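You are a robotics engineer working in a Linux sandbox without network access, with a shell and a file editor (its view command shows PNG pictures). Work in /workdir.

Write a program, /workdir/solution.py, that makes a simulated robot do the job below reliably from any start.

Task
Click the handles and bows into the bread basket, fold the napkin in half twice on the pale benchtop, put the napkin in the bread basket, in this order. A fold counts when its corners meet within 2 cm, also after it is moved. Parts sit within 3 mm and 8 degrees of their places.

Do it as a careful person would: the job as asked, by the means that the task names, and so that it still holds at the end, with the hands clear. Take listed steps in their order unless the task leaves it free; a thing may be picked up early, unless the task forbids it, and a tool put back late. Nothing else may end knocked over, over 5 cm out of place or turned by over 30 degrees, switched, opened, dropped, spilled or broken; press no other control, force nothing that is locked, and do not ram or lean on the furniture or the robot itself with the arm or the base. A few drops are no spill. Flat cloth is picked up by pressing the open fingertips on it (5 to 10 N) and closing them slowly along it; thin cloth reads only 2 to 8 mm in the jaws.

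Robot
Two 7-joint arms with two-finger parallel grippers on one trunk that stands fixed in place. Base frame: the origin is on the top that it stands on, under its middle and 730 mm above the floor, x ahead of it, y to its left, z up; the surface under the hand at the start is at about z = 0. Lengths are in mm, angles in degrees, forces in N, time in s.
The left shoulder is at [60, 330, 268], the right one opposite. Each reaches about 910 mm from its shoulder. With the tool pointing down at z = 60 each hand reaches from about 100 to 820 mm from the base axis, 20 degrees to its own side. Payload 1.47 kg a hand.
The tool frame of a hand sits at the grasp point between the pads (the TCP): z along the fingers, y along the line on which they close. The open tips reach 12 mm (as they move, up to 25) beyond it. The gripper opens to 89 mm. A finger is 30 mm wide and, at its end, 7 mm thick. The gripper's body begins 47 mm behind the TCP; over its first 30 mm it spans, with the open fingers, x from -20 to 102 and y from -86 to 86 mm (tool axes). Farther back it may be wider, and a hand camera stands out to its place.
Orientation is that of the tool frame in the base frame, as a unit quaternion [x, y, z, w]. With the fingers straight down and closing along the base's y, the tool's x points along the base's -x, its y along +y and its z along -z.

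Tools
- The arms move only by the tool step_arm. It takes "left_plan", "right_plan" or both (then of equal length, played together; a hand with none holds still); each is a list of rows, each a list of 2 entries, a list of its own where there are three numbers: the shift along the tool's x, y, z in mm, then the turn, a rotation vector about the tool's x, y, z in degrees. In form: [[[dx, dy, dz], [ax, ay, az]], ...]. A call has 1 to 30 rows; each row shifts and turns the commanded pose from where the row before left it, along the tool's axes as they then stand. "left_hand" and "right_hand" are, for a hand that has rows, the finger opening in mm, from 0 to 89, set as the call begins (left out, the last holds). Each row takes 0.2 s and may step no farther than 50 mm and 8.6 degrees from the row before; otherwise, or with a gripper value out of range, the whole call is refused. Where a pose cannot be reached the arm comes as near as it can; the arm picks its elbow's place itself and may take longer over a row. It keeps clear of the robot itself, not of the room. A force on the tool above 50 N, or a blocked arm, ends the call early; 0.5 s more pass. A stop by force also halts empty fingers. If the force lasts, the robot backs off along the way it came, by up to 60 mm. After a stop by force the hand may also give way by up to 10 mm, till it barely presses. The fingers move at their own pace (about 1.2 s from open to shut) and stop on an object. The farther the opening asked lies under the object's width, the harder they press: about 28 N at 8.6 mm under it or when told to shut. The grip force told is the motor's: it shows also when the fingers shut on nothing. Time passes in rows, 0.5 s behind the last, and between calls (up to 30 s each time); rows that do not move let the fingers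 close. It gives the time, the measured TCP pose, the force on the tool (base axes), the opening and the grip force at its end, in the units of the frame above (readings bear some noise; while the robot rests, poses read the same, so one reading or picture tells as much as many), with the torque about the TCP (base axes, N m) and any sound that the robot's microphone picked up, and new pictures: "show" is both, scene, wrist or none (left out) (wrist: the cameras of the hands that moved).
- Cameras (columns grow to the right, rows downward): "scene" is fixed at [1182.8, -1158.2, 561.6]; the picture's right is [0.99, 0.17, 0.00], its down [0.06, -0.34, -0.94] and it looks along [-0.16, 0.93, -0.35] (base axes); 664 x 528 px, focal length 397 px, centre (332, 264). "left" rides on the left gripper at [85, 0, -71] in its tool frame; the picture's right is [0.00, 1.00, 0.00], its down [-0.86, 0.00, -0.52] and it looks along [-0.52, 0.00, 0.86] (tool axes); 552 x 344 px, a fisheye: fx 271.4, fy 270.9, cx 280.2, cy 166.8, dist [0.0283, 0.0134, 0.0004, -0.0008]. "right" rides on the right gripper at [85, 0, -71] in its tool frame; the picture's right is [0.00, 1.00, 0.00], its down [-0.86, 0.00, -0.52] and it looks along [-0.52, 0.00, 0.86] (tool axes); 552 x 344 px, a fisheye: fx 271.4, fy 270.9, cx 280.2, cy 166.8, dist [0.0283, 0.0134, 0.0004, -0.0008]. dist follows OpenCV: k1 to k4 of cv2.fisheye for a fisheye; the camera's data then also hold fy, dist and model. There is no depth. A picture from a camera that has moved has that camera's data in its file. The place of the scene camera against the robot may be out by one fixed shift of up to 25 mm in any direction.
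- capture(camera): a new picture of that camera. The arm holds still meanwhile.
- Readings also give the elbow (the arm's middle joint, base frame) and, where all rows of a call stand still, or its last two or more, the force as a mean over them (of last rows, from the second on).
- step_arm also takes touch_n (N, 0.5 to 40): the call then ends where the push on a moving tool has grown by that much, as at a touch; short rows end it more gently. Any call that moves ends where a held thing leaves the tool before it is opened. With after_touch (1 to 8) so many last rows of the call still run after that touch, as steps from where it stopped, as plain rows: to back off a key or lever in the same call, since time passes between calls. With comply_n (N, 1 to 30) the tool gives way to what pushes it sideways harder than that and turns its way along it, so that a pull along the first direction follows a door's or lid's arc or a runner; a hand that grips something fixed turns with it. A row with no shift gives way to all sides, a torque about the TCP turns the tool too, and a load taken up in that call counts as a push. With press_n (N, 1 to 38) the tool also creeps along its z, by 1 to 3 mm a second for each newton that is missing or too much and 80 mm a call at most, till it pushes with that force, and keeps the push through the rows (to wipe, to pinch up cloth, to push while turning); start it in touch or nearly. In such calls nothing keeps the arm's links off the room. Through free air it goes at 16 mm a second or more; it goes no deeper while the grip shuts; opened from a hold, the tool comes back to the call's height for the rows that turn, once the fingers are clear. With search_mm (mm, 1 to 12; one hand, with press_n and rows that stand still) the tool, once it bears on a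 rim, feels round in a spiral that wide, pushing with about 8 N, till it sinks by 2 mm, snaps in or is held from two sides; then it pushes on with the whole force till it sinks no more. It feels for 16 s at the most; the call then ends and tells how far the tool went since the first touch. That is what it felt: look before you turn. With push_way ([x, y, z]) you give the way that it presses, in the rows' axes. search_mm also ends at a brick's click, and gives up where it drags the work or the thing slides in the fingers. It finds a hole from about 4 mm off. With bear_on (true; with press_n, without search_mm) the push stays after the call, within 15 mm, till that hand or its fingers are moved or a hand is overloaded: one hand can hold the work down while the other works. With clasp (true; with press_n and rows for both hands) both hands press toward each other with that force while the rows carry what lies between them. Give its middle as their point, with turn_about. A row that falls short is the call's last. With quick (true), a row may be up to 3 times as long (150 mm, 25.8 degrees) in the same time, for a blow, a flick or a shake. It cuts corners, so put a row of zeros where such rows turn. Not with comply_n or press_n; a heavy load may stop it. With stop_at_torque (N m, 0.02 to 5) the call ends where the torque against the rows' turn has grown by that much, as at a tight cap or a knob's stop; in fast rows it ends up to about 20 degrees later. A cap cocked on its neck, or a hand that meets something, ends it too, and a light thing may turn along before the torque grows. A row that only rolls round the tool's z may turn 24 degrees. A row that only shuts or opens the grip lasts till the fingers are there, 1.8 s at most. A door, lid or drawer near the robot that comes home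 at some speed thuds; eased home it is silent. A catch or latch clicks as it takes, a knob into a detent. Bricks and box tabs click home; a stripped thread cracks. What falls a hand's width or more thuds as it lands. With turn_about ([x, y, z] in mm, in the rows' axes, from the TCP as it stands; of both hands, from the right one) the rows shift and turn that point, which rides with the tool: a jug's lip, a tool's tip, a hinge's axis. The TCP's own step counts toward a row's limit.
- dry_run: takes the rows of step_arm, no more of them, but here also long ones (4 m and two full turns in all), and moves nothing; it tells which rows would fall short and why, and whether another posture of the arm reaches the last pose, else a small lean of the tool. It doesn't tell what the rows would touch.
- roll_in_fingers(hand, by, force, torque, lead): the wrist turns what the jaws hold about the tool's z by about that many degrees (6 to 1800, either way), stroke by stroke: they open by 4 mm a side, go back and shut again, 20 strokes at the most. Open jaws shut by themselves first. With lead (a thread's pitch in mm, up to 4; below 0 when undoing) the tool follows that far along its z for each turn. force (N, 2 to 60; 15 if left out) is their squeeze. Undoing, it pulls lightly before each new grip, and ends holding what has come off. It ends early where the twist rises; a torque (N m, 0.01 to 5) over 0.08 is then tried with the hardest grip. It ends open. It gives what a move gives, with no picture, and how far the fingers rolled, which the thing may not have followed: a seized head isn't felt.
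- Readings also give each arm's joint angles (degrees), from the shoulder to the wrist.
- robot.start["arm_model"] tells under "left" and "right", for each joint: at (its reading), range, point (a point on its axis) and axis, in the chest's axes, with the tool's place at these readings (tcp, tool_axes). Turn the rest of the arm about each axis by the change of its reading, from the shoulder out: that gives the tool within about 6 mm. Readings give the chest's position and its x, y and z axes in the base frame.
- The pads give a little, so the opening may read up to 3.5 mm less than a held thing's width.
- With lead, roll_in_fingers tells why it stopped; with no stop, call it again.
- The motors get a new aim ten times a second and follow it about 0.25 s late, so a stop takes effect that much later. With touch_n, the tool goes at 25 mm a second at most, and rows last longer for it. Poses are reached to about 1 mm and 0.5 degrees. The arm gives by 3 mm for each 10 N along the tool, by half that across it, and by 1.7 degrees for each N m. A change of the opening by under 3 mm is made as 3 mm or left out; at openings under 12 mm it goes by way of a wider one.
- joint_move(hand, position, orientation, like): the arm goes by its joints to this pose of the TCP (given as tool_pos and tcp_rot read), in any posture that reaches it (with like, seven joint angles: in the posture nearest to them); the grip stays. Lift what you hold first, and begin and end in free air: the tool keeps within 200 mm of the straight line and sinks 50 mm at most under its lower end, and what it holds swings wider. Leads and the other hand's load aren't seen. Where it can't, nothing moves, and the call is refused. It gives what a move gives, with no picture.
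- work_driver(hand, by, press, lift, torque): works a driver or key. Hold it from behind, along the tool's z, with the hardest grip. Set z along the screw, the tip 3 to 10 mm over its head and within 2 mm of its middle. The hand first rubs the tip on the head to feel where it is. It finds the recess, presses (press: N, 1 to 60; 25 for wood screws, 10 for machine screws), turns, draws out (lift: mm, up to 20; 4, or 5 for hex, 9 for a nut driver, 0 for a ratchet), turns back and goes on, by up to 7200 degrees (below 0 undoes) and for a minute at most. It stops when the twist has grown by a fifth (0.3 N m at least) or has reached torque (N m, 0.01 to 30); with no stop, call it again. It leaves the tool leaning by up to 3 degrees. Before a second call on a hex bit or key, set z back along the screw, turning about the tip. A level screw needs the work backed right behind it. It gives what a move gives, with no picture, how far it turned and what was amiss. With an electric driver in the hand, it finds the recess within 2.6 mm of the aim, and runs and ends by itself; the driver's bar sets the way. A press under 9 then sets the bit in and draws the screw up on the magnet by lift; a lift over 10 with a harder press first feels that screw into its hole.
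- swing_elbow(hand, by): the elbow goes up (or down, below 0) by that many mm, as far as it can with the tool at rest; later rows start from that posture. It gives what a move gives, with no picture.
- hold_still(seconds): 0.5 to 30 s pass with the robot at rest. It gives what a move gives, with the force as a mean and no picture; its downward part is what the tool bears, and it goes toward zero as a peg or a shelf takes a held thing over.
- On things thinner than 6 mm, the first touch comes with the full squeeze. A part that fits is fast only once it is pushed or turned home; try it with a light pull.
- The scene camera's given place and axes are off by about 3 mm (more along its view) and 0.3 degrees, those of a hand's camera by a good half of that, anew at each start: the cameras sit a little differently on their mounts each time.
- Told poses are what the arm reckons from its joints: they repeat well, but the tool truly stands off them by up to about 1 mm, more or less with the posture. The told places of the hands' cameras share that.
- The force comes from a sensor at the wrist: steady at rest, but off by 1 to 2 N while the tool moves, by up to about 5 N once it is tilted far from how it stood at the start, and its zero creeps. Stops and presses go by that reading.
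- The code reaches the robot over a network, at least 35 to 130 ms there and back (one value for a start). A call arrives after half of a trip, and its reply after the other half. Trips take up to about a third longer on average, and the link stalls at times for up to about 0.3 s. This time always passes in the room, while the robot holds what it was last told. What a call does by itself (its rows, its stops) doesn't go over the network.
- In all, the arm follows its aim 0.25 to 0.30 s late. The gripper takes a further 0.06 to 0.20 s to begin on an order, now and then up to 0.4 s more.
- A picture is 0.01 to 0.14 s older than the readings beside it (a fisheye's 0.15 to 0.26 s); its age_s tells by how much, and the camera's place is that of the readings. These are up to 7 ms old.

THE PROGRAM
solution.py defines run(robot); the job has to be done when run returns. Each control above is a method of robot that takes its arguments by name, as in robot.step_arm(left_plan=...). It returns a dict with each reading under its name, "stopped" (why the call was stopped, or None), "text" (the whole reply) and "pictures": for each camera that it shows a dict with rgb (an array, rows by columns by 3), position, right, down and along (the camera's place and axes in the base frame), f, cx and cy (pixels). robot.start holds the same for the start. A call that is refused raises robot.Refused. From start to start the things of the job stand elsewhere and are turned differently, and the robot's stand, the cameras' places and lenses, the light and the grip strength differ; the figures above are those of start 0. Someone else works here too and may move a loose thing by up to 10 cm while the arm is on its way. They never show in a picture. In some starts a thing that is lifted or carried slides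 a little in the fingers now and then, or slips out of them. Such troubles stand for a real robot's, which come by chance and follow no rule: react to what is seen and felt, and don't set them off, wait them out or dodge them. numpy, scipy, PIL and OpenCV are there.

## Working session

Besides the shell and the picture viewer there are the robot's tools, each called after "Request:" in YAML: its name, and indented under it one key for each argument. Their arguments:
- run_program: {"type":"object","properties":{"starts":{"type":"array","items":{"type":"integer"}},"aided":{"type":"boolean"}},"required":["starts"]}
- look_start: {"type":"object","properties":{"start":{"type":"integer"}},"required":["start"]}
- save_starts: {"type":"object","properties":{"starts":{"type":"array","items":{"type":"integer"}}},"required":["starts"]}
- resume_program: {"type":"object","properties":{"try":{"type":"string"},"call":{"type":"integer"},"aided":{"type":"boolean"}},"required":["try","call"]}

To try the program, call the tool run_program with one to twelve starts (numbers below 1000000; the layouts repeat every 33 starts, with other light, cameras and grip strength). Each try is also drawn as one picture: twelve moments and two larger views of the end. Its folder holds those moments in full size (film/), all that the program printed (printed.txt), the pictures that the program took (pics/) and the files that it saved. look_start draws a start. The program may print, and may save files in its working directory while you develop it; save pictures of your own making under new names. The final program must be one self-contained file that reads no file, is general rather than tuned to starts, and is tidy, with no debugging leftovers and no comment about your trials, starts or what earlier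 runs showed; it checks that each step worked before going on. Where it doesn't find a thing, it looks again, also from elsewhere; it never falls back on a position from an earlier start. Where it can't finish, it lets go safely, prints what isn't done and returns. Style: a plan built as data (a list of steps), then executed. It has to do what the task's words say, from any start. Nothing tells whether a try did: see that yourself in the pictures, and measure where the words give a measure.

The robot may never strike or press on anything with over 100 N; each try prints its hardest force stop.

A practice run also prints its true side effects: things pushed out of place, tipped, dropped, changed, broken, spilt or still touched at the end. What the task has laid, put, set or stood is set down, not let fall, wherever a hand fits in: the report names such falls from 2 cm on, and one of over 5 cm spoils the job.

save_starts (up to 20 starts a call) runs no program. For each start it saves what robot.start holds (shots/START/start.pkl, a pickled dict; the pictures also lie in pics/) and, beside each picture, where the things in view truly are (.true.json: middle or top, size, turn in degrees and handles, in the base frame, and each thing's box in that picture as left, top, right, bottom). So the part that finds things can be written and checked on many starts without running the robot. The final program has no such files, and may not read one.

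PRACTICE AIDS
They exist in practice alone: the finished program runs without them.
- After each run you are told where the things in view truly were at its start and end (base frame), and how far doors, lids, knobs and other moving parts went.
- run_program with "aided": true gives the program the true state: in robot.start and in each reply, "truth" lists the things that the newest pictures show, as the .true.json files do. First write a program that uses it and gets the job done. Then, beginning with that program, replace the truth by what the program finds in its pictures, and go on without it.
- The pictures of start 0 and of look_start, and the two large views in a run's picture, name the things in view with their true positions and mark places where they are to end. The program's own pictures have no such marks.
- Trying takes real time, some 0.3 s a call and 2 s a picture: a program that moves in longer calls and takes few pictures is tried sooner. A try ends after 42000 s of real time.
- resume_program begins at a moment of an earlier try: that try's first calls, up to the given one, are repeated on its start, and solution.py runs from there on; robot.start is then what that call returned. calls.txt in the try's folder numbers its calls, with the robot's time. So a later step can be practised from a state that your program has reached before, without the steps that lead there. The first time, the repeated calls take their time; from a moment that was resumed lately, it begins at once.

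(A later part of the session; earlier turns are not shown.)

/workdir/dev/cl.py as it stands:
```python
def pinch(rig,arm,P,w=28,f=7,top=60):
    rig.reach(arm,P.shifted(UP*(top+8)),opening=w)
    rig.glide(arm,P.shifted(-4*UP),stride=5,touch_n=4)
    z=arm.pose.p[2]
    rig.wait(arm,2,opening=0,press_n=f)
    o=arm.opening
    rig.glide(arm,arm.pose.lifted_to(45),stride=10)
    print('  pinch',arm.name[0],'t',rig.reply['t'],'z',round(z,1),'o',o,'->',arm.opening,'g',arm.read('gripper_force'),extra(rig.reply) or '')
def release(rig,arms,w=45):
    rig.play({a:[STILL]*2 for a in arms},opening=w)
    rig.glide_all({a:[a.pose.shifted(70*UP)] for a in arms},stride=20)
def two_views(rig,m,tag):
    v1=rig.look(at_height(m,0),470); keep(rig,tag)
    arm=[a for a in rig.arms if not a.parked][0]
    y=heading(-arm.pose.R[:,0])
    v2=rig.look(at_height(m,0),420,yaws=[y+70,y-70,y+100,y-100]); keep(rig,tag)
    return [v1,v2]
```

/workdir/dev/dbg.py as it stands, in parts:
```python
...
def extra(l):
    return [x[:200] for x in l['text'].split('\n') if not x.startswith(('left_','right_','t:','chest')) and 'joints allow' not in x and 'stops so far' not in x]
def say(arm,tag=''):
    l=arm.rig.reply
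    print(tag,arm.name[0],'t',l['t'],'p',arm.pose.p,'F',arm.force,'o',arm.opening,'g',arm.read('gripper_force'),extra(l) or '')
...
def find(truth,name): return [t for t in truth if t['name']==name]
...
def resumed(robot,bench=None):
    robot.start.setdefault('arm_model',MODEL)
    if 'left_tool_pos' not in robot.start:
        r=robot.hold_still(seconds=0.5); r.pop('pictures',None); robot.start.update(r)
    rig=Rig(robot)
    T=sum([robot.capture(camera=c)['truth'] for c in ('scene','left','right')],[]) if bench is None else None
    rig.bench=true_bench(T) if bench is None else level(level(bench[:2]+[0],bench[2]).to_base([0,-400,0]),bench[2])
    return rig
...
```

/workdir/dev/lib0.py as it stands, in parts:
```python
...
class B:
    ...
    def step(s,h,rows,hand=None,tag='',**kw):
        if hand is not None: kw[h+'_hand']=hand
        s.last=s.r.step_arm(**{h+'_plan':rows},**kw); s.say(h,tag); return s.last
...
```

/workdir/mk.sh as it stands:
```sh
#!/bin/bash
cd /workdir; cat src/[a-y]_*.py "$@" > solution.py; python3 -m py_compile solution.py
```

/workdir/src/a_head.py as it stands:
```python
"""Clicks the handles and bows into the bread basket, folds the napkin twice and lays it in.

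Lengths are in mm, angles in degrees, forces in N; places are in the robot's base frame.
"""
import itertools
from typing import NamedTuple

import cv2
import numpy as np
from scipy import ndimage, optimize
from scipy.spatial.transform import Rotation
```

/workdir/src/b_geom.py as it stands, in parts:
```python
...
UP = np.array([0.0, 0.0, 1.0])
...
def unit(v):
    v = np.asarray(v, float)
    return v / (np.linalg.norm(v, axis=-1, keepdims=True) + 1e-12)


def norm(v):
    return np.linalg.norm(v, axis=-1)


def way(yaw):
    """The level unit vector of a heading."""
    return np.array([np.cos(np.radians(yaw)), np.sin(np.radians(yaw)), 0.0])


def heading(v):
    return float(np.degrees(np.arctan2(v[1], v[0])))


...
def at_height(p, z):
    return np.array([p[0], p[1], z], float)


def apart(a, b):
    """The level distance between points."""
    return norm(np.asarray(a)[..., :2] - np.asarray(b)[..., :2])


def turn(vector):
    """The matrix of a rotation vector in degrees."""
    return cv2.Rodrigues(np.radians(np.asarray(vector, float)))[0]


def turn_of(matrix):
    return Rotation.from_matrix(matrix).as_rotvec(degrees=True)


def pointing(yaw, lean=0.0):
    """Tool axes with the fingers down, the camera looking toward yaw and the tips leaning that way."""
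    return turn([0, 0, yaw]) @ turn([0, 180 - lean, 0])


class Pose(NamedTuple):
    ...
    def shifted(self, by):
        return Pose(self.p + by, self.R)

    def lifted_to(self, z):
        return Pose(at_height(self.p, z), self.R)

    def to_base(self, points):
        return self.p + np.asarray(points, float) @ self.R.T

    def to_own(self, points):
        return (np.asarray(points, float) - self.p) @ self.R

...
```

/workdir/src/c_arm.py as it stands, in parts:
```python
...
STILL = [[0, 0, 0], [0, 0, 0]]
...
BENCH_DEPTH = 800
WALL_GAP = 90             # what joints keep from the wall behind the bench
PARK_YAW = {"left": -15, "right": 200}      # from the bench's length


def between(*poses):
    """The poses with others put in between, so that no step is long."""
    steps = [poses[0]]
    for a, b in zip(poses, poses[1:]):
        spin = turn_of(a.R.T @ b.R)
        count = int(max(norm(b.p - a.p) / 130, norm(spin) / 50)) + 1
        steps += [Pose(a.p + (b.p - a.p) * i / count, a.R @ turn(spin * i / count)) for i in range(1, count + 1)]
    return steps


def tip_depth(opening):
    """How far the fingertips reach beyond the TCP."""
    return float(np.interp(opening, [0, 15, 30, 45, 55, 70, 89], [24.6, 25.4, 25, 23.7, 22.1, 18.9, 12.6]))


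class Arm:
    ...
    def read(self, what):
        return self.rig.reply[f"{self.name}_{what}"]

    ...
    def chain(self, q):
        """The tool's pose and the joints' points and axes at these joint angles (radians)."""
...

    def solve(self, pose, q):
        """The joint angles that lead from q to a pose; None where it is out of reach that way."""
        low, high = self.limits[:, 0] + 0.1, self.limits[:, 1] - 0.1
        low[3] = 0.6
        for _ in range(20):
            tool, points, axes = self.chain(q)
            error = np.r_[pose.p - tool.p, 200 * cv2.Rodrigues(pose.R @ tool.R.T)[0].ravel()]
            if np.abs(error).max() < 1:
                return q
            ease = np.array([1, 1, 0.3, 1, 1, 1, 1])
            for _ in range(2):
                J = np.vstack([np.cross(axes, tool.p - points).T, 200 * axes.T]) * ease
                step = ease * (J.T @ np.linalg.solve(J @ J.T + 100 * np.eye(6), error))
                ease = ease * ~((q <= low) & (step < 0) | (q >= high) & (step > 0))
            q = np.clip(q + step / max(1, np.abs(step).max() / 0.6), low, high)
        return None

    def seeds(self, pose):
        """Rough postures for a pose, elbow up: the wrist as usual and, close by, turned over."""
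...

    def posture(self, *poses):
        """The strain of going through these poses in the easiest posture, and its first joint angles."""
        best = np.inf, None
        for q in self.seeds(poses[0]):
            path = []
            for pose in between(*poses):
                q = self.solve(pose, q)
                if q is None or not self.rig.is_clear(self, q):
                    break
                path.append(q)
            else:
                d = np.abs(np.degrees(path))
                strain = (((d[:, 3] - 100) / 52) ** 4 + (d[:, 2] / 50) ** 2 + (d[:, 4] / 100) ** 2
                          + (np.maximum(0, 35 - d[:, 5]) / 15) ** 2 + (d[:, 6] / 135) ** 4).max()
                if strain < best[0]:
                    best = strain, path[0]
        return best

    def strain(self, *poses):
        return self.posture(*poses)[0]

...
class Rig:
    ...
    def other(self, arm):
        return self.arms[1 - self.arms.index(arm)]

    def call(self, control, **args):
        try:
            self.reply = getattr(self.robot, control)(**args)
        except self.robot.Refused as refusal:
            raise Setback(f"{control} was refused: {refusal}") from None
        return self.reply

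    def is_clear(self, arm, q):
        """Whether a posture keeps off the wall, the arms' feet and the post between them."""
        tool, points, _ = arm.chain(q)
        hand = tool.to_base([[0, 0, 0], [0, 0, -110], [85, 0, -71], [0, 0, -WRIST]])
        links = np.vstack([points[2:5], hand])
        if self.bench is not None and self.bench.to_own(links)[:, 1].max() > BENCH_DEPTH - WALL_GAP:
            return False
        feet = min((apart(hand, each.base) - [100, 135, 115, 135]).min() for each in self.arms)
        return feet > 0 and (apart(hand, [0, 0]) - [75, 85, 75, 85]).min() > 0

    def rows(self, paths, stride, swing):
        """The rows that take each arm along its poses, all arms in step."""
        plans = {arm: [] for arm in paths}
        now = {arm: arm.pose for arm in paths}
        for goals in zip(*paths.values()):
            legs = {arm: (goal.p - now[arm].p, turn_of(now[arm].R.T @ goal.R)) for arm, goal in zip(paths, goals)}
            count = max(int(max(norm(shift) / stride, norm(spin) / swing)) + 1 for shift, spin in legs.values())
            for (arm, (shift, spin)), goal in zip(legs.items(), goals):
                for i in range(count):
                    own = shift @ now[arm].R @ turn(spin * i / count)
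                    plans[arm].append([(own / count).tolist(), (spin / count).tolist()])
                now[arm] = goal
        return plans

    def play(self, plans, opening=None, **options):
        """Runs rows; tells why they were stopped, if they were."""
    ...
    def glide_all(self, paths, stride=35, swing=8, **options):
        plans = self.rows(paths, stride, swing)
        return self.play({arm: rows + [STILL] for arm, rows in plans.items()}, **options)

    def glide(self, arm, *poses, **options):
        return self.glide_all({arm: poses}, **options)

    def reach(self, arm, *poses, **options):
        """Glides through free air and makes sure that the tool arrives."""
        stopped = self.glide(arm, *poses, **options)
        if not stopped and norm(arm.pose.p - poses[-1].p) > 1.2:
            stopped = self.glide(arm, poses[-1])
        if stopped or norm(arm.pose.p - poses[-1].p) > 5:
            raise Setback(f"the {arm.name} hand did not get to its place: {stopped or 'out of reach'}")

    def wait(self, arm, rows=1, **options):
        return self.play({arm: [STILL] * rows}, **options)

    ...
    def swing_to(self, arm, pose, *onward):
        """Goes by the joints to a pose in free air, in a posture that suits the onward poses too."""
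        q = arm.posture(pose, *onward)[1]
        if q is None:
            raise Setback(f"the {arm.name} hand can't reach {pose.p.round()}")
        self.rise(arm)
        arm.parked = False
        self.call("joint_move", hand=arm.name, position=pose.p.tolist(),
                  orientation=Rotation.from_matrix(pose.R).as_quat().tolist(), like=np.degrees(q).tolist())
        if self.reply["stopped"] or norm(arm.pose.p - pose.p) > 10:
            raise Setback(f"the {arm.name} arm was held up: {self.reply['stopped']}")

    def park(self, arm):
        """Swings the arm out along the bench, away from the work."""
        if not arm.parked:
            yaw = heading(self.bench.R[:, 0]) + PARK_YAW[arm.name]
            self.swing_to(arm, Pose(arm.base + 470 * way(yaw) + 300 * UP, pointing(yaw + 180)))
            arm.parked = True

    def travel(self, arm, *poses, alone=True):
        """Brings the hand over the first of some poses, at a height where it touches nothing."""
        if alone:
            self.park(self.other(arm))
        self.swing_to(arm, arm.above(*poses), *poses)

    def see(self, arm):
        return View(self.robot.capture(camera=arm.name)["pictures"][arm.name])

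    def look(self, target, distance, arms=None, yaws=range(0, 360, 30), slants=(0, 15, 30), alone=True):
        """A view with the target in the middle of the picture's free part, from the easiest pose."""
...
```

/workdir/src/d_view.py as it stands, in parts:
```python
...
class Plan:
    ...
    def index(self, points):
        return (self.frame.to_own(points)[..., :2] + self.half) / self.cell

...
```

```bash
cd /workdir && cat > /tmp/fit3.py <<'E'
import pickle,collections
exec(open('src/a_head.py').read()+open('src/b_geom.py').read())
np.set_printoptions(precision=0,suppress=True,linewidth=170)
D=pickle.load(open('/tmp/clr.pkl','rb'))
y=np.array([d[8] for d in D])
def pack(i,bi): return [np.array([d[i][0] for d in D]),np.array([d[i][1] for d in D]),np.array([d[i+1] for d in D]),np.array([d[i+2] for d in D]),np.array([d[bi] for d in D])]
A,B=pack(0,6),pack(3,7)
def balls(S,o):
    Tp,TR,p,ax,base=S
    out=[(base+[0,0,40],0),(base+[0,0,150],0),(p[:,1],1),(p[:,1]+o[0]*ax[:,1],1)]
    out+=[(p[:,1]+(p[:,2]-p[:,1])*f+o[j]*ax[:,1],2) for f,j in((.33,1),(.66,2))]+[(p[:,3]+o[3]*ax[:,3],2),(p[:,3]+o[4]*ax[:,3],2)]
    out+=[(p[:,3]+(p[:,4]-p[:,3])*f,3) for f in(.25,.5,.75)]+[(p[:,4]+o[5]*ax[:,5],4),(p[:,6],4)]
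    out+=[(Tp+TR@np.array(x),k) for x,k in(([0,0,-100],5),([0,45,-65],6),([0,-45,-65],6),([85,0,-75],7),([0,40,0],8),([0,-40,0],8))]
    return np.stack([o[0] for o in out],1),np.array([o[1] for o in out])
pole=np.array([[0,0,30],[0,0,100],[-20,0,175],[-40,0,250],[-60,0,325],[-80,0,400],[-100,0,470],[-120,0,545]]);pk=np.array([9,9,10,10,10,10,10,10])
def clr(x):
    r,o=x[:11],x[11:]
    a,ka=balls(A,o);b,kb=balls(B,o)
    b=np.concatenate([b,np.broadcast_to(pole,(len(b),8,3))],1);kb=np.r_[kb,pk]
    m=norm(a[:,4:,None]-b[:,None])-r[ka[4:]][None,:,None]-r[kb][None,None]
    return m.reshape(len(m),-1),ka[4:],kb
x0=np.array([75,75,65,55,55,50,30,25,15,55,20., 0,0,0,30,-30,0])
def loss(x): c=clr(x)[0].min(1); return np.mean(np.log1p(np.exp(np.clip(np.where(y,c,-c)/8,-30,6))))+1e-5*((x-x0)**2).sum()
best=None
for s in (60,-60):
    x=x0.copy(); x[11:14]=s
    x=optimize.minimize(loss,x,method='Powell',options=dict(maxiter=4,xtol=1,ftol=1e-3)).x
    print(x,loss(x))
    c,ka,kb=clr(x); am=c.argmin(1); c=c.min(1); print('hit',np.percentile(c[y],[1,10,50,90,95,99]),'free',np.percentile(c[~y],[1,5,10,50]))
E
time python3 /tmp/fit3.py
```

```text
[ 78. 108.  96.  48.  46.  18.  14.   2.  11.  43.  34.  44. -45.   1.  28. -30.  20.] 0.630621560252288
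hit [-38. -24.  -7.  12.  20.  40.] free [-22. -11.  -7.  12.]
[ 78. 100. 113.  45.  45.  21.  14.   2.  13.  41.  32. -41.  38.  -1.  28. -30.  23.] 0.6454771422364631
hit [-37. -25.  -7.  13.  20.  39.] free [-21. -12.  -6.  11.]
real	0m20.733s
user	0m18.753s
sys	0m2.163s
```

```bash
cd /workdir && python3 - <<'E'
s=open('src/c_arm.py').read()
s=s.replace('''PARK_YAW = {"left": -15, "right": 200}      # from the bench's length
''','''PARK_YAW = {"left": -15, "right": 200}      # from the bench's length
POST = np.array([[0, 0, 30, 55], [0, 0, 100, 55]] + [[-0.27 * z, 0, 100 + z, 45] for z in range(75, 500, 75)])
HAND = np.array([[0, 0, -100, 30], [0, 45, -65, 22], [0, -45, -65, 22], [85, 0, -75, 20], [0, 0, 0, 25]])
''')
s=s.replace('''def tip_depth(''','''def gap(balls, others):
    """The least room between two sets of balls, given as rows of x, y, z and radius."""
    return (norm(balls[:, None, :3] - others[:, :3]) - balls[:, None, 3] - others[:, 3]).min()


def tip_depth(''')
s=s.replace('''    def solve(self, pose, q):''','''    def balls(self, q):
        """Balls that stand for the arm, from its foot to its hand."""
        tool, points, _ = self.chain(q)
        shoulder, elbow, wrist = points[1], points[3], points[4]
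        centres = [self.base + 40 * UP, self.base + 150 * UP, shoulder, (shoulder + elbow) / 2, elbow,
                   (2 * elbow + wrist) / 3, (elbow + 2 * wrist) / 3, wrist, points[6], *tool.to_base(HAND[:, :3])]
        return np.c_[centres, [78, 78, 100, 125, 110, 55, 55, 55, 55, *HAND[:, 3]]]

    def solve(self, pose, q):''')
old=s[s.index('    def posture(self, *poses):'):s.index('    def strain(self, *poses):')]
new='''    def posture(self, *poses):
        """The strain of going through these poses in the easiest posture, and the joint angles at each."""
        best = np.inf, None
        for q in self.seeds(poses[0]):
            path, stops = [], []
            for pose in between(*poses):
                q = self.solve(pose, q)
                if q is None or not self.rig.is_clear(self, q):
                    break
                path.append(q)
                stops += [q] * any(pose is given for given in poses)
            else:
                d = np.abs(np.degrees(path))
                strain = (((d[:, 3] - 100) / 52) ** 4 + (d[:, 2] / 50) ** 2 + (d[:, 4] / 100) ** 2
                          + (np.maximum(0, 35 - d[:, 5]) / 15) ** 2 + (d[:, 6] / 135) ** 4).max()
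                if strain < best[0]:
                    best = strain, stops
        return best

'''
s=s.replace(old,new)
s=s.replace('''a.R @ turn(spin * i / count)) for i in range(1, count + 1)]
    return steps''','''a.R @ turn(spin * i / count)) for i in range(1, count)] + [b]
    return steps''')
old=s[s.index('    def is_clear(self, arm, q):'):s.index('    def rows(self')]
new='''    def is_clear(self, arm, q):
        """Whether a posture keeps off the wall, the arms' feet and the post between them."""
        balls = arm.balls(q)
        if self.bench is not None and self.bench.to_own(balls[4:, :3])[:, 1].max() > BENCH_DEPTH - WALL_GAP:
            return False
        foot = balls[:3] + np.r_[self.other(arm).base - arm.base, 0]
        return gap(balls[4:], np.vstack([POST, foot])) > 0 and gap(balls[7:], balls[:3] - [0, 0, 0, 10]) > 0

    def strain(self, paths):
        """The strain of taking one arm or both along their poses, in step."""
        total, shapes = 0, []
        for arm, poses in paths.items():
            strain, stops = arm.posture(*poses)
            if stops is None:
                return np.inf
            total += strain
            shapes.append([arm.balls(q) for q in stops])
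        room = min(map(gap, *shapes)) if len(shapes) == 2 else np.inf
        return total + (max(0, 25 - room) / 20) ** 2 if room > -15 else np.inf

'''
s=s.replace(old,new)
s=s.replace('''        q = arm.posture(pose, *onward)[1]
        if q is None:''','''        stops = arm.posture(pose, *onward)[1]
        if stops is None:''').replace('like=np.degrees(q).tolist()','like=np.degrees(stops[0]).tolist()')
s=s.replace("arm.base + 470 * way(yaw) + 300 * UP","arm.base + 590 * way(yaw) + 280 * UP")
s=s.replace('''    def see(self, arm):''','''    def travel_all(self, paths):
        """Brings one hand or both over the first of their poses."""
        waiting = sorted(paths, key=lambda arm: arm.parked)
        self.travel(waiting[0], *paths[waiting[0]])
        for arm in waiting[1:]:
            self.travel(arm, *paths[arm], alone=False)

    def see(self, arm):''')
open('src/c_arm.py','w').write(s)
E
head -c 600 runs/014_start2/calls.txt; sed -n 20,26p runs/014_start2/calls.txt | cut -c1-150; cat dev/c2.py | head -30; python3 - <<'E'
import json
for t in json.load(open('/workdir/shots/2/pics/000_scene.true.json')):
    if t['name'] in('pale benchtop','napkin'): print(t)
E
```

```text
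1 3.5 s joint_move
2 7.2 s joint_move
3 8.9 s joint_move
4 10.4 s step_arm
5 12.7 s step_arm
6 18.6 s step_arm
7 21.0 s step_arm
8 21.1 s capture
9 24.7 s joint_move
10 26.9 s step_arm
11 29.5 s step_arm
12 31.3 s step_arm
13 35.8 s step_arm
14 35.8 s capture
15 37.9 s step_arm
16 38.0 s capture
17 43.6 s step_arm
18 43.7 s capture
19 45.2 s step_arm
20 46.9 s step_arm
21 47.0 s capture
22 50.6 s joint_move
23 53.9 s joint_move
24 54.0 s capture
25 54.2 s capture
20 46.9 s step_arm
21 47.0 s capture
22 50.6 s joint_move
23 53.9 s joint_move
24 54.0 s capture
25 54.2 s capture
def trial(rig,arm,p,yaw,w,f,pre,steps=None,lift=25):
    P=Pose(at_height(p,tip_depth(w)),pointing(yaw))
    if apart(arm.pose.p,p)>200 or norm(turn_of(arm.pose.R.T@P.R))>100: rig.travel(arm,P)
    rig.reach(arm,P.shifted(UP*16),opening=w)
    rig.glide(arm,P.shifted(-4*UP),stride=5,touch_n=4)
    z=arm.pose.p[2]; F0=arm.force[2]
    if pre: rig.wait(arm,3,press_n=f)
    z1=arm.pose.p[2]; F1=arm.force[2]; t=rig.reply['t']
    for o in steps or [0]: rig.wait(arm,2,opening=o,press_n=f)
    o=arm.opening; F2=arm.force[2]; z2=arm.pose.p[2]; dt=rig.reply['t']-t
    rig.glide(arm,arm.pose.lifted_to(25+lift),stride=10)
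    print(f'w{w} f{f} pre{pre}: z {z:.1f} {z1:.1f} {z2:.1f} F {F0:.1f} {F1:.1f} {F2:.1f} dt {dt:.1f} o {o} -> {arm.opening} g',arm.read('gripper_force'),extra(rig.reply) or '')
    rig.robot.capture(camera=arm.name)
    rig.glide(arm,arm.pose.lifted_to(28),stride=10); rig.wait(arm,2,opening=w); rig.glide(arm,arm.pose.lifted_to(60))
def run(robot):
    rig=resumed(robot,[276,-247,135]); L,R=rig.arms
    c=nap(rig,'right')
    e1=unit(at_height(c[1]-c[2],0)); e2=unit(at_height(c[3]-c[2],0)); b=unit(e1+e2); arm=R
    def yw(y): return y if abs(wrap(y-heading(c[2]-arm.base)-180))<=95 else y+180
    for a1,a2,y,w,f,pre in [(60,60,b,32,7,0),(60,60,b,32,7,1),(60,60,b,20,7,1),(22,22,b,32,7,1),(22,22,b,22,7,1),(15,15,b,22,7,1),(30,15,e2,32,7,1),(30,8,e2,32,7,1),(20,30,e1,32,7,1),(14,30,e1,22,7,1)]:
        k=nap(rig,'right',quiet=True)[2]
        print(a1,a2,'corner',(k-c[2]).round(),end=' ')
        trial(rig,arm,k+a1*e1+a2*e2,yw(heading(y)),w,f,pre)
    nap(rig,'right')Traceback (most recent call last):
  File "<stdin>", line 3, in <module>
TypeError: string indices must be integers, not 'str'
```

```bash
cd /workdir && cat >> dev/cl.py <<'E'
def pinch2(rig,P,w=24,f=7,top=25):
    arms=list(P)
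    rig.glide_all({a:[P[a].shifted(UP*top)] for a in arms},opening=w)
    for a in arms:
        rig.glide(a,P[a].shifted(-4*UP),stride=5,touch_n=4)
    z=[round(a.pose.p[2],1) for a in arms]
    rig.play({a:[STILL]*2 for a in arms},opening=0,press_n=f)
    o=[a.opening for a in arms]
    rig.glide_all({a:[a.pose.lifted_to(45)] for a in arms},stride=10)
    print('  pinch2 t',rig.reply['t'],'z',z,'o',o,'->',[a.opening for a in arms],'F',[a.force for a in arms],extra(rig.reply) or '')
def snap(rig,tag,cams=('left','right')):
    T=[]
    for c in cams: T+=find(rig.robot.capture(camera=c)['truth'],'napkin')
    if not T: T=find(rig.robot.capture(camera='scene')['truth'],'napkin')
    t=T[0]; c=np.array(t['own_corners'])
    print('  NAP',tag,rig.reply['t'],rig.bench.to_own(c).round().astype(int).tolist(),t['lies_open'],'top',t['top_z'],{k:v for k,v in t.items() if 'fold' in k} or '')
    return c
def front_pinch(rig,c,inside=28):
    o=rig.bench.to_own(c); i=min(range(4),key=lambda i:o[i,1]+o[(i+1)%4,1]); j=(i+1)%4
    if o[i,0]<o[j,0]: i,j=j,i
    e=unit(at_height(c[i]-c[j],0)); n=np.cross(UP,e); L,R=rig.arms
    return {a:Pose(at_height(k+inside*b,25),pointing(heading(b))) for a,k,b in((L,c[i],unit(n-e)),(R,c[j],unit(n+e)))}
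E
cat > dev/f1.py <<'E'
def run(robot):
    rig=resumed(robot,[276,-247,135]); L,R=rig.arms; B=rig.bench; by=heading(B.R[:,0])
    c=snap(rig,'start')
    P=front_pinch(rig,c)
    W=lambda u,v,z:B.to_base([u,v,z]); s={L:1,R:-1}; half=133
    def at(v,z,lean=0): return {a:Pose(W(s[a]*half,v,z),turn(lean*B.R[:,0])@pointing(by+90+45*s[a])) for a in(L,R)}
    way_=[at(10,335),at(10,315),at(50,270),at(190,160)]
    paths={a:[P[a]]+[w[a] for w in way_] for a in(L,R)}
    print('strain',rig.strain(paths))
    rig.travel_all(paths); pinch2(rig,P); snap(rig,'pinched')
    rig.glide_all({a:[P[a].lifted_to(100).shifted(40*B.R[:,1]),at(60,335)[a],at(0,335)[a]] for a in(L,R)},stride=25); say(L);say(R)
    rig.call('hold_still',seconds=1.5); snap(rig,'hang',('left','right','scene'))
    rig.glide_all({a:[at(30,300)[a],at(180,165)[a]] for a in(L,R)},stride=20); snap(rig,'half',('left','right','scene'))
    rig.glide_all({a:[at(110,95)[a]] for a in(L,R)},stride=20); c=snap(rig,'back',('left','right','scene'))
E
./mk.sh dev/dbg.py dev/cl.py dev/f1.py
```

```text
(no output)
```

Request:
resume_program:
  try: "014_start2"
  call: 23
  aided: true

```text
start 2: the program ran to its end; ended at 90 s after 25 calls; force stops 0; side effects: bb cloth is still touched; picture: runs/021_start2/film.png
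truly, at the start (base frame, mm): rope handle middle [731.0, -373.0, 44.0], turned 126.0 degrees; rope handle middle [701.0, -332.0, 44.0], turned 126.0 degrees; twine bow middle [543.0, -222.0, 19.0], turned 71.0 degrees; twine bow middle [664.0, -223.0, 25.0], turned 126.0 degrees; twine bow middle [607.0, -160.0, 11.0], turned -169.0 degrees; napkin middle [341.0, -247.0, 12.0], its own corners [[486.0, -210.0, 1.0], [415.0, -236.0, 1.0], [180.0, -270.0, 1.0], [381.0, -323.0, 1.0]], 30% lying open; pale benchtop top [276.0, -247.0, 0.0], turned 135.0 degrees; bread basket top [187.0, 103.0, 5.0], turned 135.0 degrees; bread basket middle [187.0, 103.0, 23.0], turned 135.0 degrees; handle board middle [666.0, -284.0, 11.0], turned 126.0 degrees
truly, at the end (base frame, mm): rope handle middle [731.0, -373.0, 44.0], turned 126.0 degrees; rope handle middle [701.0, -332.0, 44.0], turned 126.0 degrees; twine bow middle [544.0, -222.0, 19.0], turned 65.0 degrees; twine bow middle [664.0, -223.0, 25.0], turned 126.0 degrees; twine bow middle [607.0, -159.0, 11.0], turned -170.0 degrees; napkin middle [593.0, -86.0, 14.0], its own corners [[563.0, -58.0, 16.0], [695.0, -71.0, -34.0], [604.0, -136.0, 77.0], [647.0, -89.0, 4.0]], 22% lying open; pale benchtop top [276.0, -247.0, 0.0], turned 135.0 degrees; bread basket top [185.0, 104.0, 5.0], turned 136.0 degrees; handle board middle [666.0, -284.0, 11.0], turned 126.0 degrees; bread basket middle [185.0, 104.0, 23.0], turned 136.0 degrees
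  NAP start 53.9 [[113, 288, 22], [182, 71, 8], [-122, 66, 2], [-98, 375, 7]] 0.87 top 25.0 
strain 4.195113974804121
  pinch2 t 77.1 z [np.float64(26.5), np.float64(27.3)] o [1.1, 1.9] -> [0.7, 1.9] F [array([0. , 0.3, 0. ]), array([-0.2, -0.2, -0.2])] 
  NAP pinched 77.1 [[109, 284, 20], [185, 62, 3], [-121, 67, 22], [-104, 368, 7]] 0.85 top 25.0 
 l t 81.2 p [463.7 129.3 334.8] F [-0.3  0.2  0. ] o 0.7 g 0.0 ['right hand out of reach, approached as far as the arm can: row 16 (row 16: the arm is stretched; short by 10.0 mm and 0.0 degrees)']
 r t 81.2 p [646.4 -64.1 334.5] F [-0.4  0.1 -0.6] o 1.5 g 27.9 ['right hand out of reach, approached as far as the arm can: row 16 (row 16: the arm is stretched; short by 10.0 mm and 0.0 degrees)']
  NAP hang 83.3 [[-90, 92, 43], [-179, -5, 27], [-153, -12, 317], [-176, 15, 27]] 0.12 top 317.0 
  NAP half 87.3 [[-70, 64, 17], [-176, -21, -31], [-153, 159, 146], [-150, 27, 3]] 0.22 top 146.0 
  NAP back 89.5 [[-69, 63, 16], [-173, -20, -34], [-153, 89, 77], [-151, 26, 4]] 0.22 top 77.0
```

View /workdir/runs/021_start2/film.png

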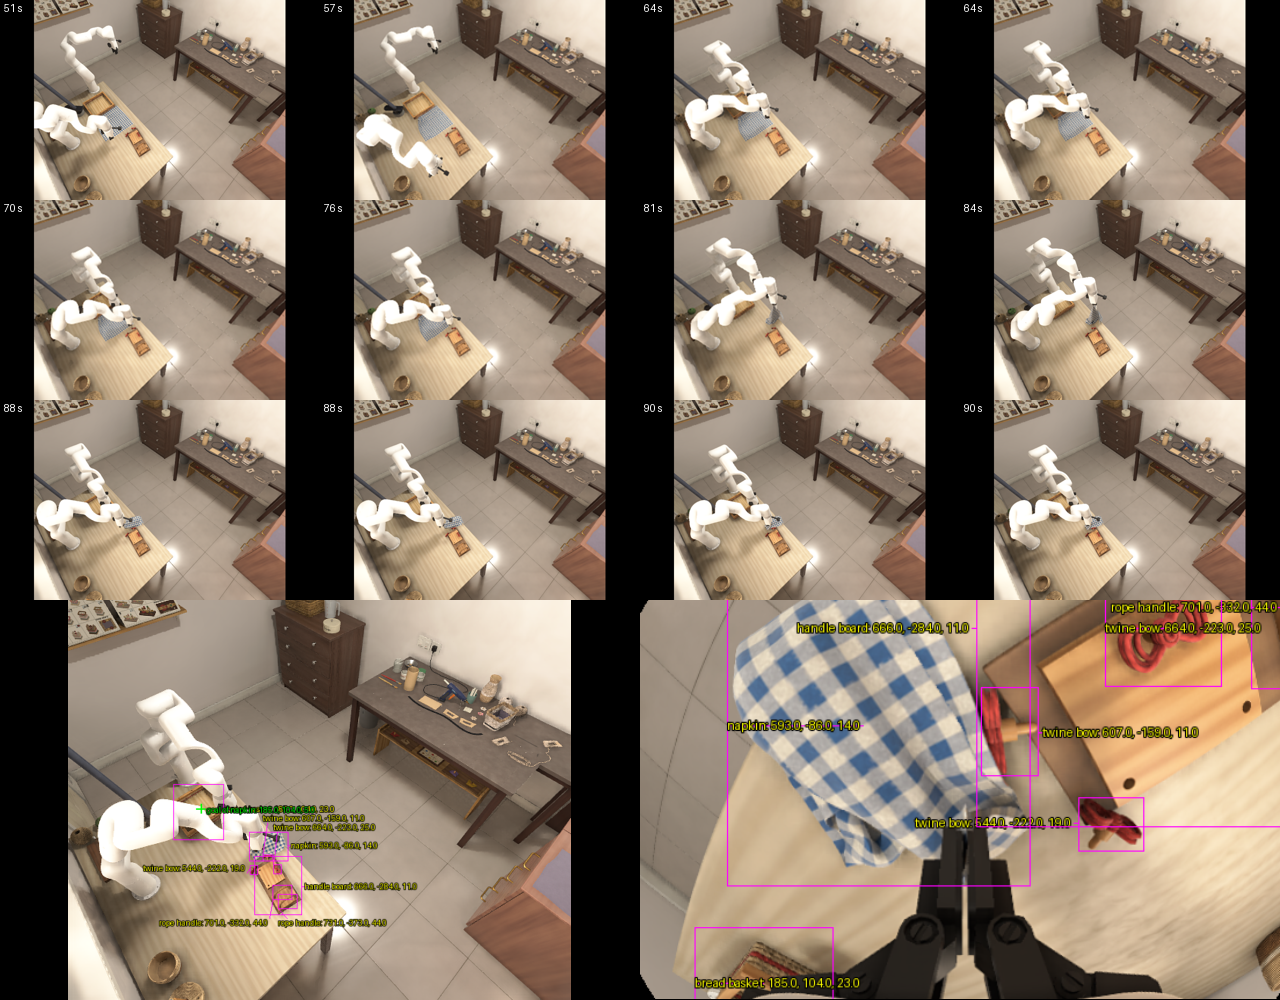

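```bash
cd /workdir && ls runs/021_start2/pics | grep png; cat mont.py
```

```text
034_left.png
035_right.png
048_left.png
049_right.png
053_left.png
054_right.png
055_scene.png
057_left.png
058_right.png
059_scene.png
061_left.png
062_right.png
063_scene.png
import sys,cv2,numpy as np
def mont(files,out,cols=3,scale=1.0,labels=None):
    ims=[cv2.imread(f) if isinstance(f,str) else f for f in files]
    ims=[cv2.resize(i,None,fx=scale,fy=scale,interpolation=cv2.INTER_CUBIC if scale>1 else cv2.INTER_AREA) if scale!=1 else i.copy() for i in ims]
    h=max(i.shape[0] for i in ims); w=max(i.shape[1] for i in ims)
    rows=(len(ims)+cols-1)//cols
    M=np.zeros((rows*h,cols*w,3),np.uint8)
    for k,i in enumerate(ims):
        if i.ndim==2: i=cv2.cvtColor(i,cv2.COLOR_GRAY2BGR)
        l=labels[k] if labels else (files[k][-28:] if isinstance(files[k],str) else str(k))
        cv2.putText(i,l,(4,14),0,0.45,(0,255,255),1)
        M[k//cols*h:k//cols*h+i.shape[0],k%cols*w:k%cols*w+i.shape[1]]=i
    cv2.imwrite(out,M)
if __name__=='__main__':
    mont(sys.argv[4:],sys.argv[1],int(sys.argv[2]),float(sys.argv[3]))
```

```bash
cd /workdir/runs/021_start2/pics && python3 ../../../mont.py /tmp/m.png 2 1 034_left.png 035_right.png 048_left.png 049_right.png
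```

```text
(no output)
```

View /tmp/m.png

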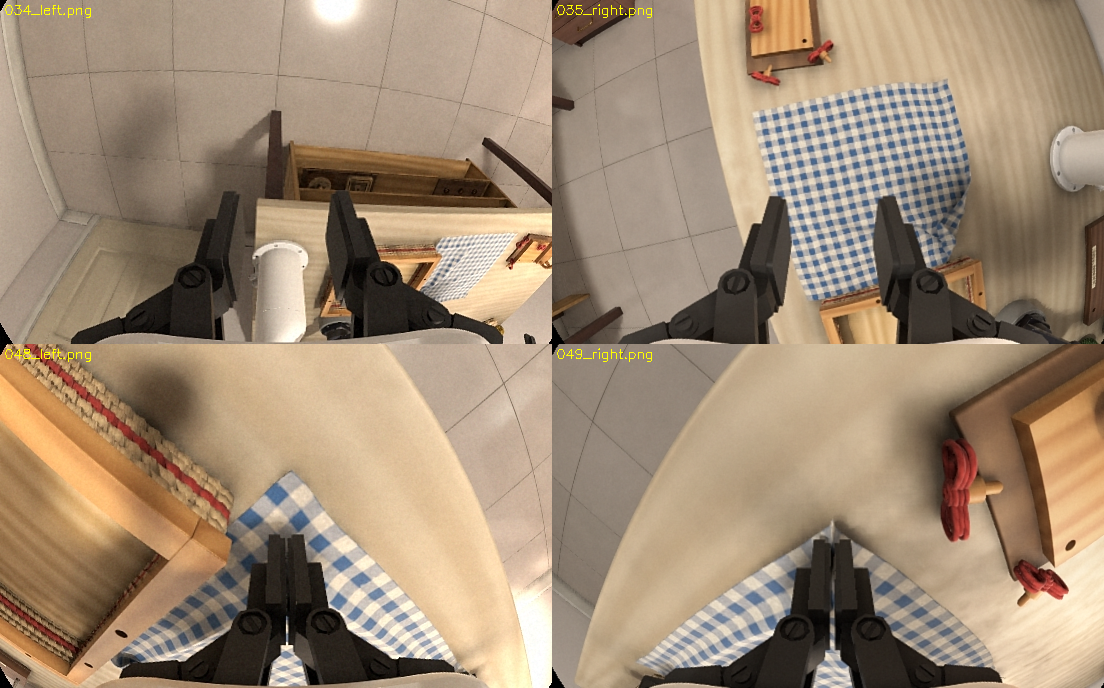

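```bash
cd /workdir && cat > dev/f1.py <<'E'
def run(robot):
    rig=resumed(robot,[276,-247,135]); L,R=rig.arms; B=rig.bench; by=heading(B.R[:,0])
    c=snap(rig,'start')
    P=front_pinch(rig,c)
    W=lambda u,v,z:B.to_base([u,v,z]); s={L:1,R:-1}; half=131
    def at(v,z,lean=0): return {a:Pose(W(s[a]*half,v,z),turn(lean*B.R[:,0])@pointing(by+90+45*s[a])) for a in(L,R)}
    rig.travel_all({a:[P[a]] for a in (L,R)}); pinch(rig,R,P[R],w=24,top=20)
    rig.glide(R,R.pose.lifted_to(32).shifted(-35*B.R[:,0]-25*B.R[:,1]),stride=10)
    c=snap(rig,'dragged'); P=front_pinch(rig,c); pinch(rig,L,P[L],w=24,top=20)
    snap(rig,'pinched'); print(apart(L.pose.p,R.pose.p))
    rig.glide_all({a:[at(100,100)[a],at(70,335,-8)[a],at(10,335,-8)[a]] for a in(L,R)},stride=25); say(L);say(R)
    rig.call('hold_still',seconds=1.5); snap(rig,'hang',('left','right','scene'))
    rig.glide_all({a:[at(40,300)[a],at(190,165)[a]] for a in(L,R)},stride=20); snap(rig,'half',('left','right','scene'))
    rig.glide_all({a:[at(120,95)[a]] for a in(L,R)},stride=20); c=snap(rig,'back',('left','right','scene'))
E
./mk.sh dev/dbg.py dev/cl.py dev/f1.py
```

```text
(no output)
```

Request:
resume_program:
  try: "014_start2"
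  call: 23
  aided: true

```text
start 2: the program ran to its end; ended at 99 s after 31 calls; force stops 0; side effects: bb cloth is still touched; picture: runs/022_start2/film.png
truly, at the start (base frame, mm): rope handle middle [731.0, -373.0, 44.0], turned 126.0 degrees; rope handle middle [701.0, -332.0, 44.0], turned 126.0 degrees; twine bow middle [543.0, -222.0, 19.0], turned 71.0 degrees; twine bow middle [664.0, -223.0, 25.0], turned 126.0 degrees; twine bow middle [607.0, -160.0, 11.0], turned -169.0 degrees; napkin middle [341.0, -247.0, 12.0], its own corners [[486.0, -210.0, 1.0], [415.0, -236.0, 1.0], [180.0, -270.0, 1.0], [381.0, -323.0, 1.0]], 30% lying open; pale benchtop top [276.0, -247.0, 0.0], turned 135.0 degrees; bread basket top [187.0, 103.0, 5.0], turned 135.0 degrees; bread basket middle [187.0, 103.0, 23.0], turned 135.0 degrees; handle board middle [666.0, -284.0, 11.0], turned 126.0 degrees
truly, at the end (base frame, mm): rope handle middle [731.0, -373.0, 44.0], turned 126.0 degrees; rope handle middle [701.0, -332.0, 44.0], turned 126.0 degrees; twine bow middle [547.0, -220.0, 19.0], turned 54.0 degrees; twine bow middle [664.0, -223.0, 25.0], turned 126.0 degrees; twine bow middle [607.0, -159.0, 11.0], turned -169.0 degrees; napkin middle [559.0, -98.0, 15.0], its own corners [[569.0, -59.0, 1.0], [639.0, -90.0, 1.0], [596.0, -141.0, 75.0], [616.0, -96.0, 9.0]], 22% lying open; pale benchtop top [276.0, -247.0, 0.0], turned 135.0 degrees; bread basket top [187.0, 103.0, 5.0], turned 135.0 degrees; handle board middle [666.0, -284.0, 11.0], turned 126.0 degrees; bread basket middle [187.0, 103.0, 23.0], turned 135.0 degrees
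  NAP start 53.9 [[113, 288, 22], [182, 71, 8], [-122, 66, 2], [-98, 375, 7]] 0.87 top 25.0 
  pinch r t 72.1 z 27.0 o 1.5 -> 1.5 g 28.1 
  NAP dragged 74.0 [[93, 244, 4], [146, 39, 3], [-157, 41, 12], [-134, 346, 7]] 0.86 top 25.0 
  pinch l t 85.4 z 26.4 o 0.0 -> 0.0 g 0.1 
  NAP pinched 85.4 [[105, 234, 2], [145, 29, 3], [-157, 41, 12], [-133, 346, 7]] 0.87 top 26.0 
262.76636009961396
 l t 90.0 p [461.  120.4 335.4] F [0.1 0.2 0. ] o 0.0 g 0.1 
 r t 90.0 p [643.7 -64.5 335. ] F [-0.3 -0.1 -0.3] o 1.5 g 27.7 
  NAP hang 92.0 [[-98, 104, 60], [-143, 1, 41], [-152, -12, 318], [-139, 33, 39]] 0.12 top 318.0 
  NAP half 96.2 [[-74, 60, 1], [-141, 39, 1], [-152, 169, 146], [-133, 49, 10]] 0.22 top 146.0 
  NAP back 98.4 [[-74, 60, 1], [-146, 32, 1], [-151, 99, 75], [-134, 53, 9]] 0.22 top 75.0
```

```bash
cd /workdir && cat > dev/f2.py <<'E'
def trial(rig,arm,p,yaw,w,f=7):
    P=Pose(at_height(p,tip_depth(w)),pointing(yaw))
    if not np.isfinite(arm.strain(P)) or arm.strain(P)>arm.strain(Pose(P.p,pointing(yaw+180))): P=Pose(P.p,pointing(yaw+180))
    if apart(arm.pose.p,p)>200 or norm(turn_of(arm.pose.R.T@P.R))>100: rig.travel(arm,P)
    rig.reach(arm,P.shifted(UP*14),opening=w)
    rig.glide(arm,P.shifted(-4*UP),stride=5,touch_n=4)
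    z=arm.pose.p[2]
    rig.wait(arm,2,opening=0,press_n=f); o=arm.opening
    rig.glide(arm,arm.pose.lifted_to(36),stride=10); o2=arm.opening
    rig.glide(arm,arm.pose.lifted_to(z),stride=10); rig.wait(arm,2,opening=w+6,press_n=4); rig.glide(arm,arm.pose.lifted_to(50))
    return f'z{z:.1f} {o}->{o2}'
def run(robot):
    rig=resumed(robot,[276,-247,135]); L,R=rig.arms; B=rig.bench
    c=snap(rig,'start'); arm=R
    e1=unit(at_height(c[1]-c[2],0)); e2=np.cross(UP,e1); y0=heading(e1); k=0
    for w in (18,26,36):
        for d in (0,45,90,135):
            p=c[2]+(45+55*(k%4))*e1+(45+60*(k//4))*e2; k+=1
            print(w,d,trial(rig,arm,p,y0+d,w))
    snap(rig,'end'); rig.look(c.mean(0),420)
E
./mk.sh dev/dbg.py dev/cl.py dev/f2.py
```

```text
(no output)
```

Request:
resume_program:
  try: "014_start2"
  call: 23
  aided: true

```text
start 2: the program ran to its end; ended at 231 s after 96 calls; force stops 0; side effects: none; picture: runs/023_start2/film.png
truly, at the start (base frame, mm): rope handle middle [731.0, -373.0, 44.0], turned 126.0 degrees; rope handle middle [701.0, -332.0, 44.0], turned 126.0 degrees; twine bow middle [543.0, -222.0, 19.0], turned 71.0 degrees; twine bow middle [664.0, -223.0, 25.0], turned 126.0 degrees; twine bow middle [607.0, -160.0, 11.0], turned -169.0 degrees; napkin middle [341.0, -247.0, 12.0], its own corners [[486.0, -210.0, 1.0], [415.0, -236.0, 1.0], [180.0, -270.0, 1.0], [381.0, -323.0, 1.0]], 30% lying open; pale benchtop top [276.0, -247.0, 0.0], turned 135.0 degrees; bread basket top [187.0, 103.0, 5.0], turned 135.0 degrees; bread basket middle [187.0, 103.0, 23.0], turned 135.0 degrees; handle board middle [666.0, -284.0, 11.0], turned 126.0 degrees
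truly, at the end (base frame, mm): rope handle middle [731.0, -373.0, 44.0], turned 126.0 degrees; rope handle middle [701.0, -332.0, 44.0], turned 126.0 degrees; twine bow middle [543.0, -222.0, 19.0], turned 71.0 degrees; twine bow middle [664.0, -223.0, 25.0], turned 126.0 degrees; twine bow middle [607.0, -160.0, 11.0], turned -169.0 degrees; napkin middle [397.0, -98.0, 3.0], its own corners [[300.0, -57.0, 3.0], [404.0, 109.0, 3.0], [614.0, -103.0, 2.0], [388.0, -307.0, 7.0]], 86% lying open; pale benchtop top [276.0, -247.0, 0.0], turned 135.0 degrees; bread basket top [187.0, 103.0, 5.0], turned 135.0 degrees; handle board middle [666.0, -284.0, 11.0], turned 126.0 degrees
  NAP start 53.9 [[113, 288, 22], [182, 71, 8], [-122, 66, 2], [-98, 375, 7]] 0.87 top 25.0 
18 0 z27.1 0.0->0.0
18 45 z27.0 0.4->0.4
18 90 z27.0 0.0->0.0
18 135 z27.1 0.4->0.4
26 0 z26.8 1.9->1.9
26 45 z27.0 1.9->1.9
26 90 z26.9 1.5->1.5
26 135 z26.9 0.0->0.0
36 0 z26.1 4.1->1.9
36 45 z26.2 2.2->1.9
36 90 z26.1 1.9->1.9
36 135 z26.1 0.7->0.4
  NAP end 227.4 [[117, 249, 3], [161, 58, 3], [-137, 59, 2], [-122, 363, 7]] 0.86 top 24.0
```

```bash
cd /workdir
cat >> dev/cl.py <<'E'
def front_pinch(rig,c,a1=16,a2=25):
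    o=rig.bench.to_own(c); i=min(range(4),key=lambda i:o[i,1]+o[(i+1)%4,1]); j=(i+1)%4
    if o[i,0]<o[j,0]: i,j=j,i
    e=unit(at_height(c[i]-c[j],0)); n=np.cross(UP,e); L,R=rig.arms
    return {a:Pose(at_height(k+a1*b+a2*n,25),pointing(heading(b))) for a,k,b in((L,c[i],-e),(R,c[j],e))}
E
cat > dev/f1.py <<'E'
def run(robot):
    rig=resumed(robot,[276,-247,135]); L,R=rig.arms; B=rig.bench; by=heading(B.R[:,0])
    c=snap(rig,'start')
    P=front_pinch(rig,c)
    W=lambda u,v,z:B.to_base([u,v,z]); s={L:1,R:-1}; half=136
    def at(v,z,lean=0): return {a:Pose(W(s[a]*half,v,z),turn(lean*B.R[:,0])@pointing(by+90+90*s[a])) for a in(L,R)}
    rig.travel_all({a:[P[a]] for a in (L,R)}); pinch(rig,R,P[R],w=32,top=20)
    rig.glide(R,R.pose.lifted_to(32).shifted(-35*B.R[:,0]-25*B.R[:,1]),stride=10)
    c=snap(rig,'dragged'); P=front_pinch(rig,c); pinch(rig,L,P[L],w=32,top=20)
    snap(rig,'pinched'); print(apart(L.pose.p,R.pose.p))
    rig.glide_all({a:[at(100,100)[a],at(70,335,-8)[a],at(10,335,-8)[a]] for a in(L,R)},stride=25); say(L);say(R)
    rig.call('hold_still',seconds=1.5); snap(rig,'hang',('left','right','scene'))
    rig.glide_all({a:[at(40,300)[a],at(190,165)[a]] for a in(L,R)},stride=20); snap(rig,'half',('left','right','scene'))
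    rig.glide_all({a:[at(120,95)[a]] for a in(L,R)},stride=20); c=snap(rig,'back',('left','right','scene'))
E
./mk.sh dev/dbg.py dev/cl.py dev/f1.py
```

```text
(no output)
```

Request:
resume_program:
  try: "014_start2"
  call: 23
  aided: true

```text
start 2: the program ran to its end; ended at 103 s after 31 calls; force stops 0; side effects: bb cloth is still touched; picture: runs/024_start2/film.png
truly, at the start (base frame, mm): rope handle middle [731.0, -373.0, 44.0], turned 126.0 degrees; rope handle middle [701.0, -332.0, 44.0], turned 126.0 degrees; twine bow middle [543.0, -222.0, 19.0], turned 71.0 degrees; twine bow middle [664.0, -223.0, 25.0], turned 126.0 degrees; twine bow middle [607.0, -160.0, 11.0], turned -169.0 degrees; napkin middle [341.0, -247.0, 12.0], its own corners [[486.0, -210.0, 1.0], [415.0, -236.0, 1.0], [180.0, -270.0, 1.0], [381.0, -323.0, 1.0]], 30% lying open; pale benchtop top [276.0, -247.0, 0.0], turned 135.0 degrees; bread basket top [187.0, 103.0, 5.0], turned 135.0 degrees; bread basket middle [187.0, 103.0, 23.0], turned 135.0 degrees; handle board middle [666.0, -284.0, 11.0], turned 126.0 degrees
truly, at the end (base frame, mm): rope handle middle [731.0, -373.0, 44.0], turned 126.0 degrees; rope handle middle [701.0, -332.0, 44.0], turned 126.0 degrees; twine bow middle [543.0, -222.0, 19.0], turned 71.0 degrees; twine bow middle [664.0, -223.0, 25.0], turned 126.0 degrees; twine bow middle [608.0, -160.0, 11.0], turned -167.0 degrees; napkin middle [476.0, -37.0, 18.0], its own corners [[397.0, 92.0, 1.0], [371.0, 66.0, 59.0], [586.0, -152.0, 58.0], [601.0, -97.0, 10.0]], 48% lying open; pale benchtop top [276.0, -247.0, 0.0], turned 135.0 degrees; bread basket top [187.0, 103.0, 5.0], turned 135.0 degrees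; handle board middle [666.0, -284.0, 11.0], turned 126.0 degrees; bread basket middle [187.0, 103.0, 23.0], turned 135.0 degrees
  NAP start 53.9 [[113, 288, 22], [182, 71, 8], [-122, 66, 2], [-98, 375, 7]] 0.87 top 25.0 
  pinch r t 75.7 z 26.5 o 3.0 -> 1.9 g 28.5 
  NAP dragged 77.6 [[91, 244, 2], [153, 41, 3], [-157, 55, 1], [-142, 340, 7]] 0.87 top 25.0 
  pinch l t 88.6 z 26.0 o 2.2 -> 1.9 g 8.2 
  NAP pinched 88.6 [[106, 229, 2], [155, 58, 6], [-157, 55, 1], [-137, 339, 7]] 0.84 top 29.0 
278.88381093207965
 l t 93.9 p [453.8 123.6 335.1] F [ 0.1  0.3 -0.1] o 1.9 g 8.3 
 r t 93.9 p [647.9 -68.  334.9] F [-0.4 -0.1 -0.1] o 1.9 g 27.9 
  NAP hang 96.0 [[157, 27, 39], [154, -2, 301], [-152, -2, 301], [-135, 16, 34]] 0.1 top 323.0 
  NAP half 100.0 [[154, 75, 1], [154, 181, 128], [-152, 183, 129], [-123, 63, 10]] 0.53 top 151.0 
  NAP back 102.2 [[154, 75, 1], [154, 112, 59], [-152, 114, 58], [-124, 64, 10]] 0.48 top 83.0
```

```bash
cd /workdir/runs/024_start2/pics && ls *.png | tr '\n' ' '; python3 ../../../mont.py /tmp/m.png 2 1 $(ls *left.png *right.png | sort | tail -6)
```

```text
034_left.png 035_right.png 047_left.png 048_right.png 055_left.png 056_right.png 060_left.png 061_right.png 062_scene.png 064_left.png 065_right.png 066_scene.png 068_left.png 069_right.png 070_scene.png 
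```

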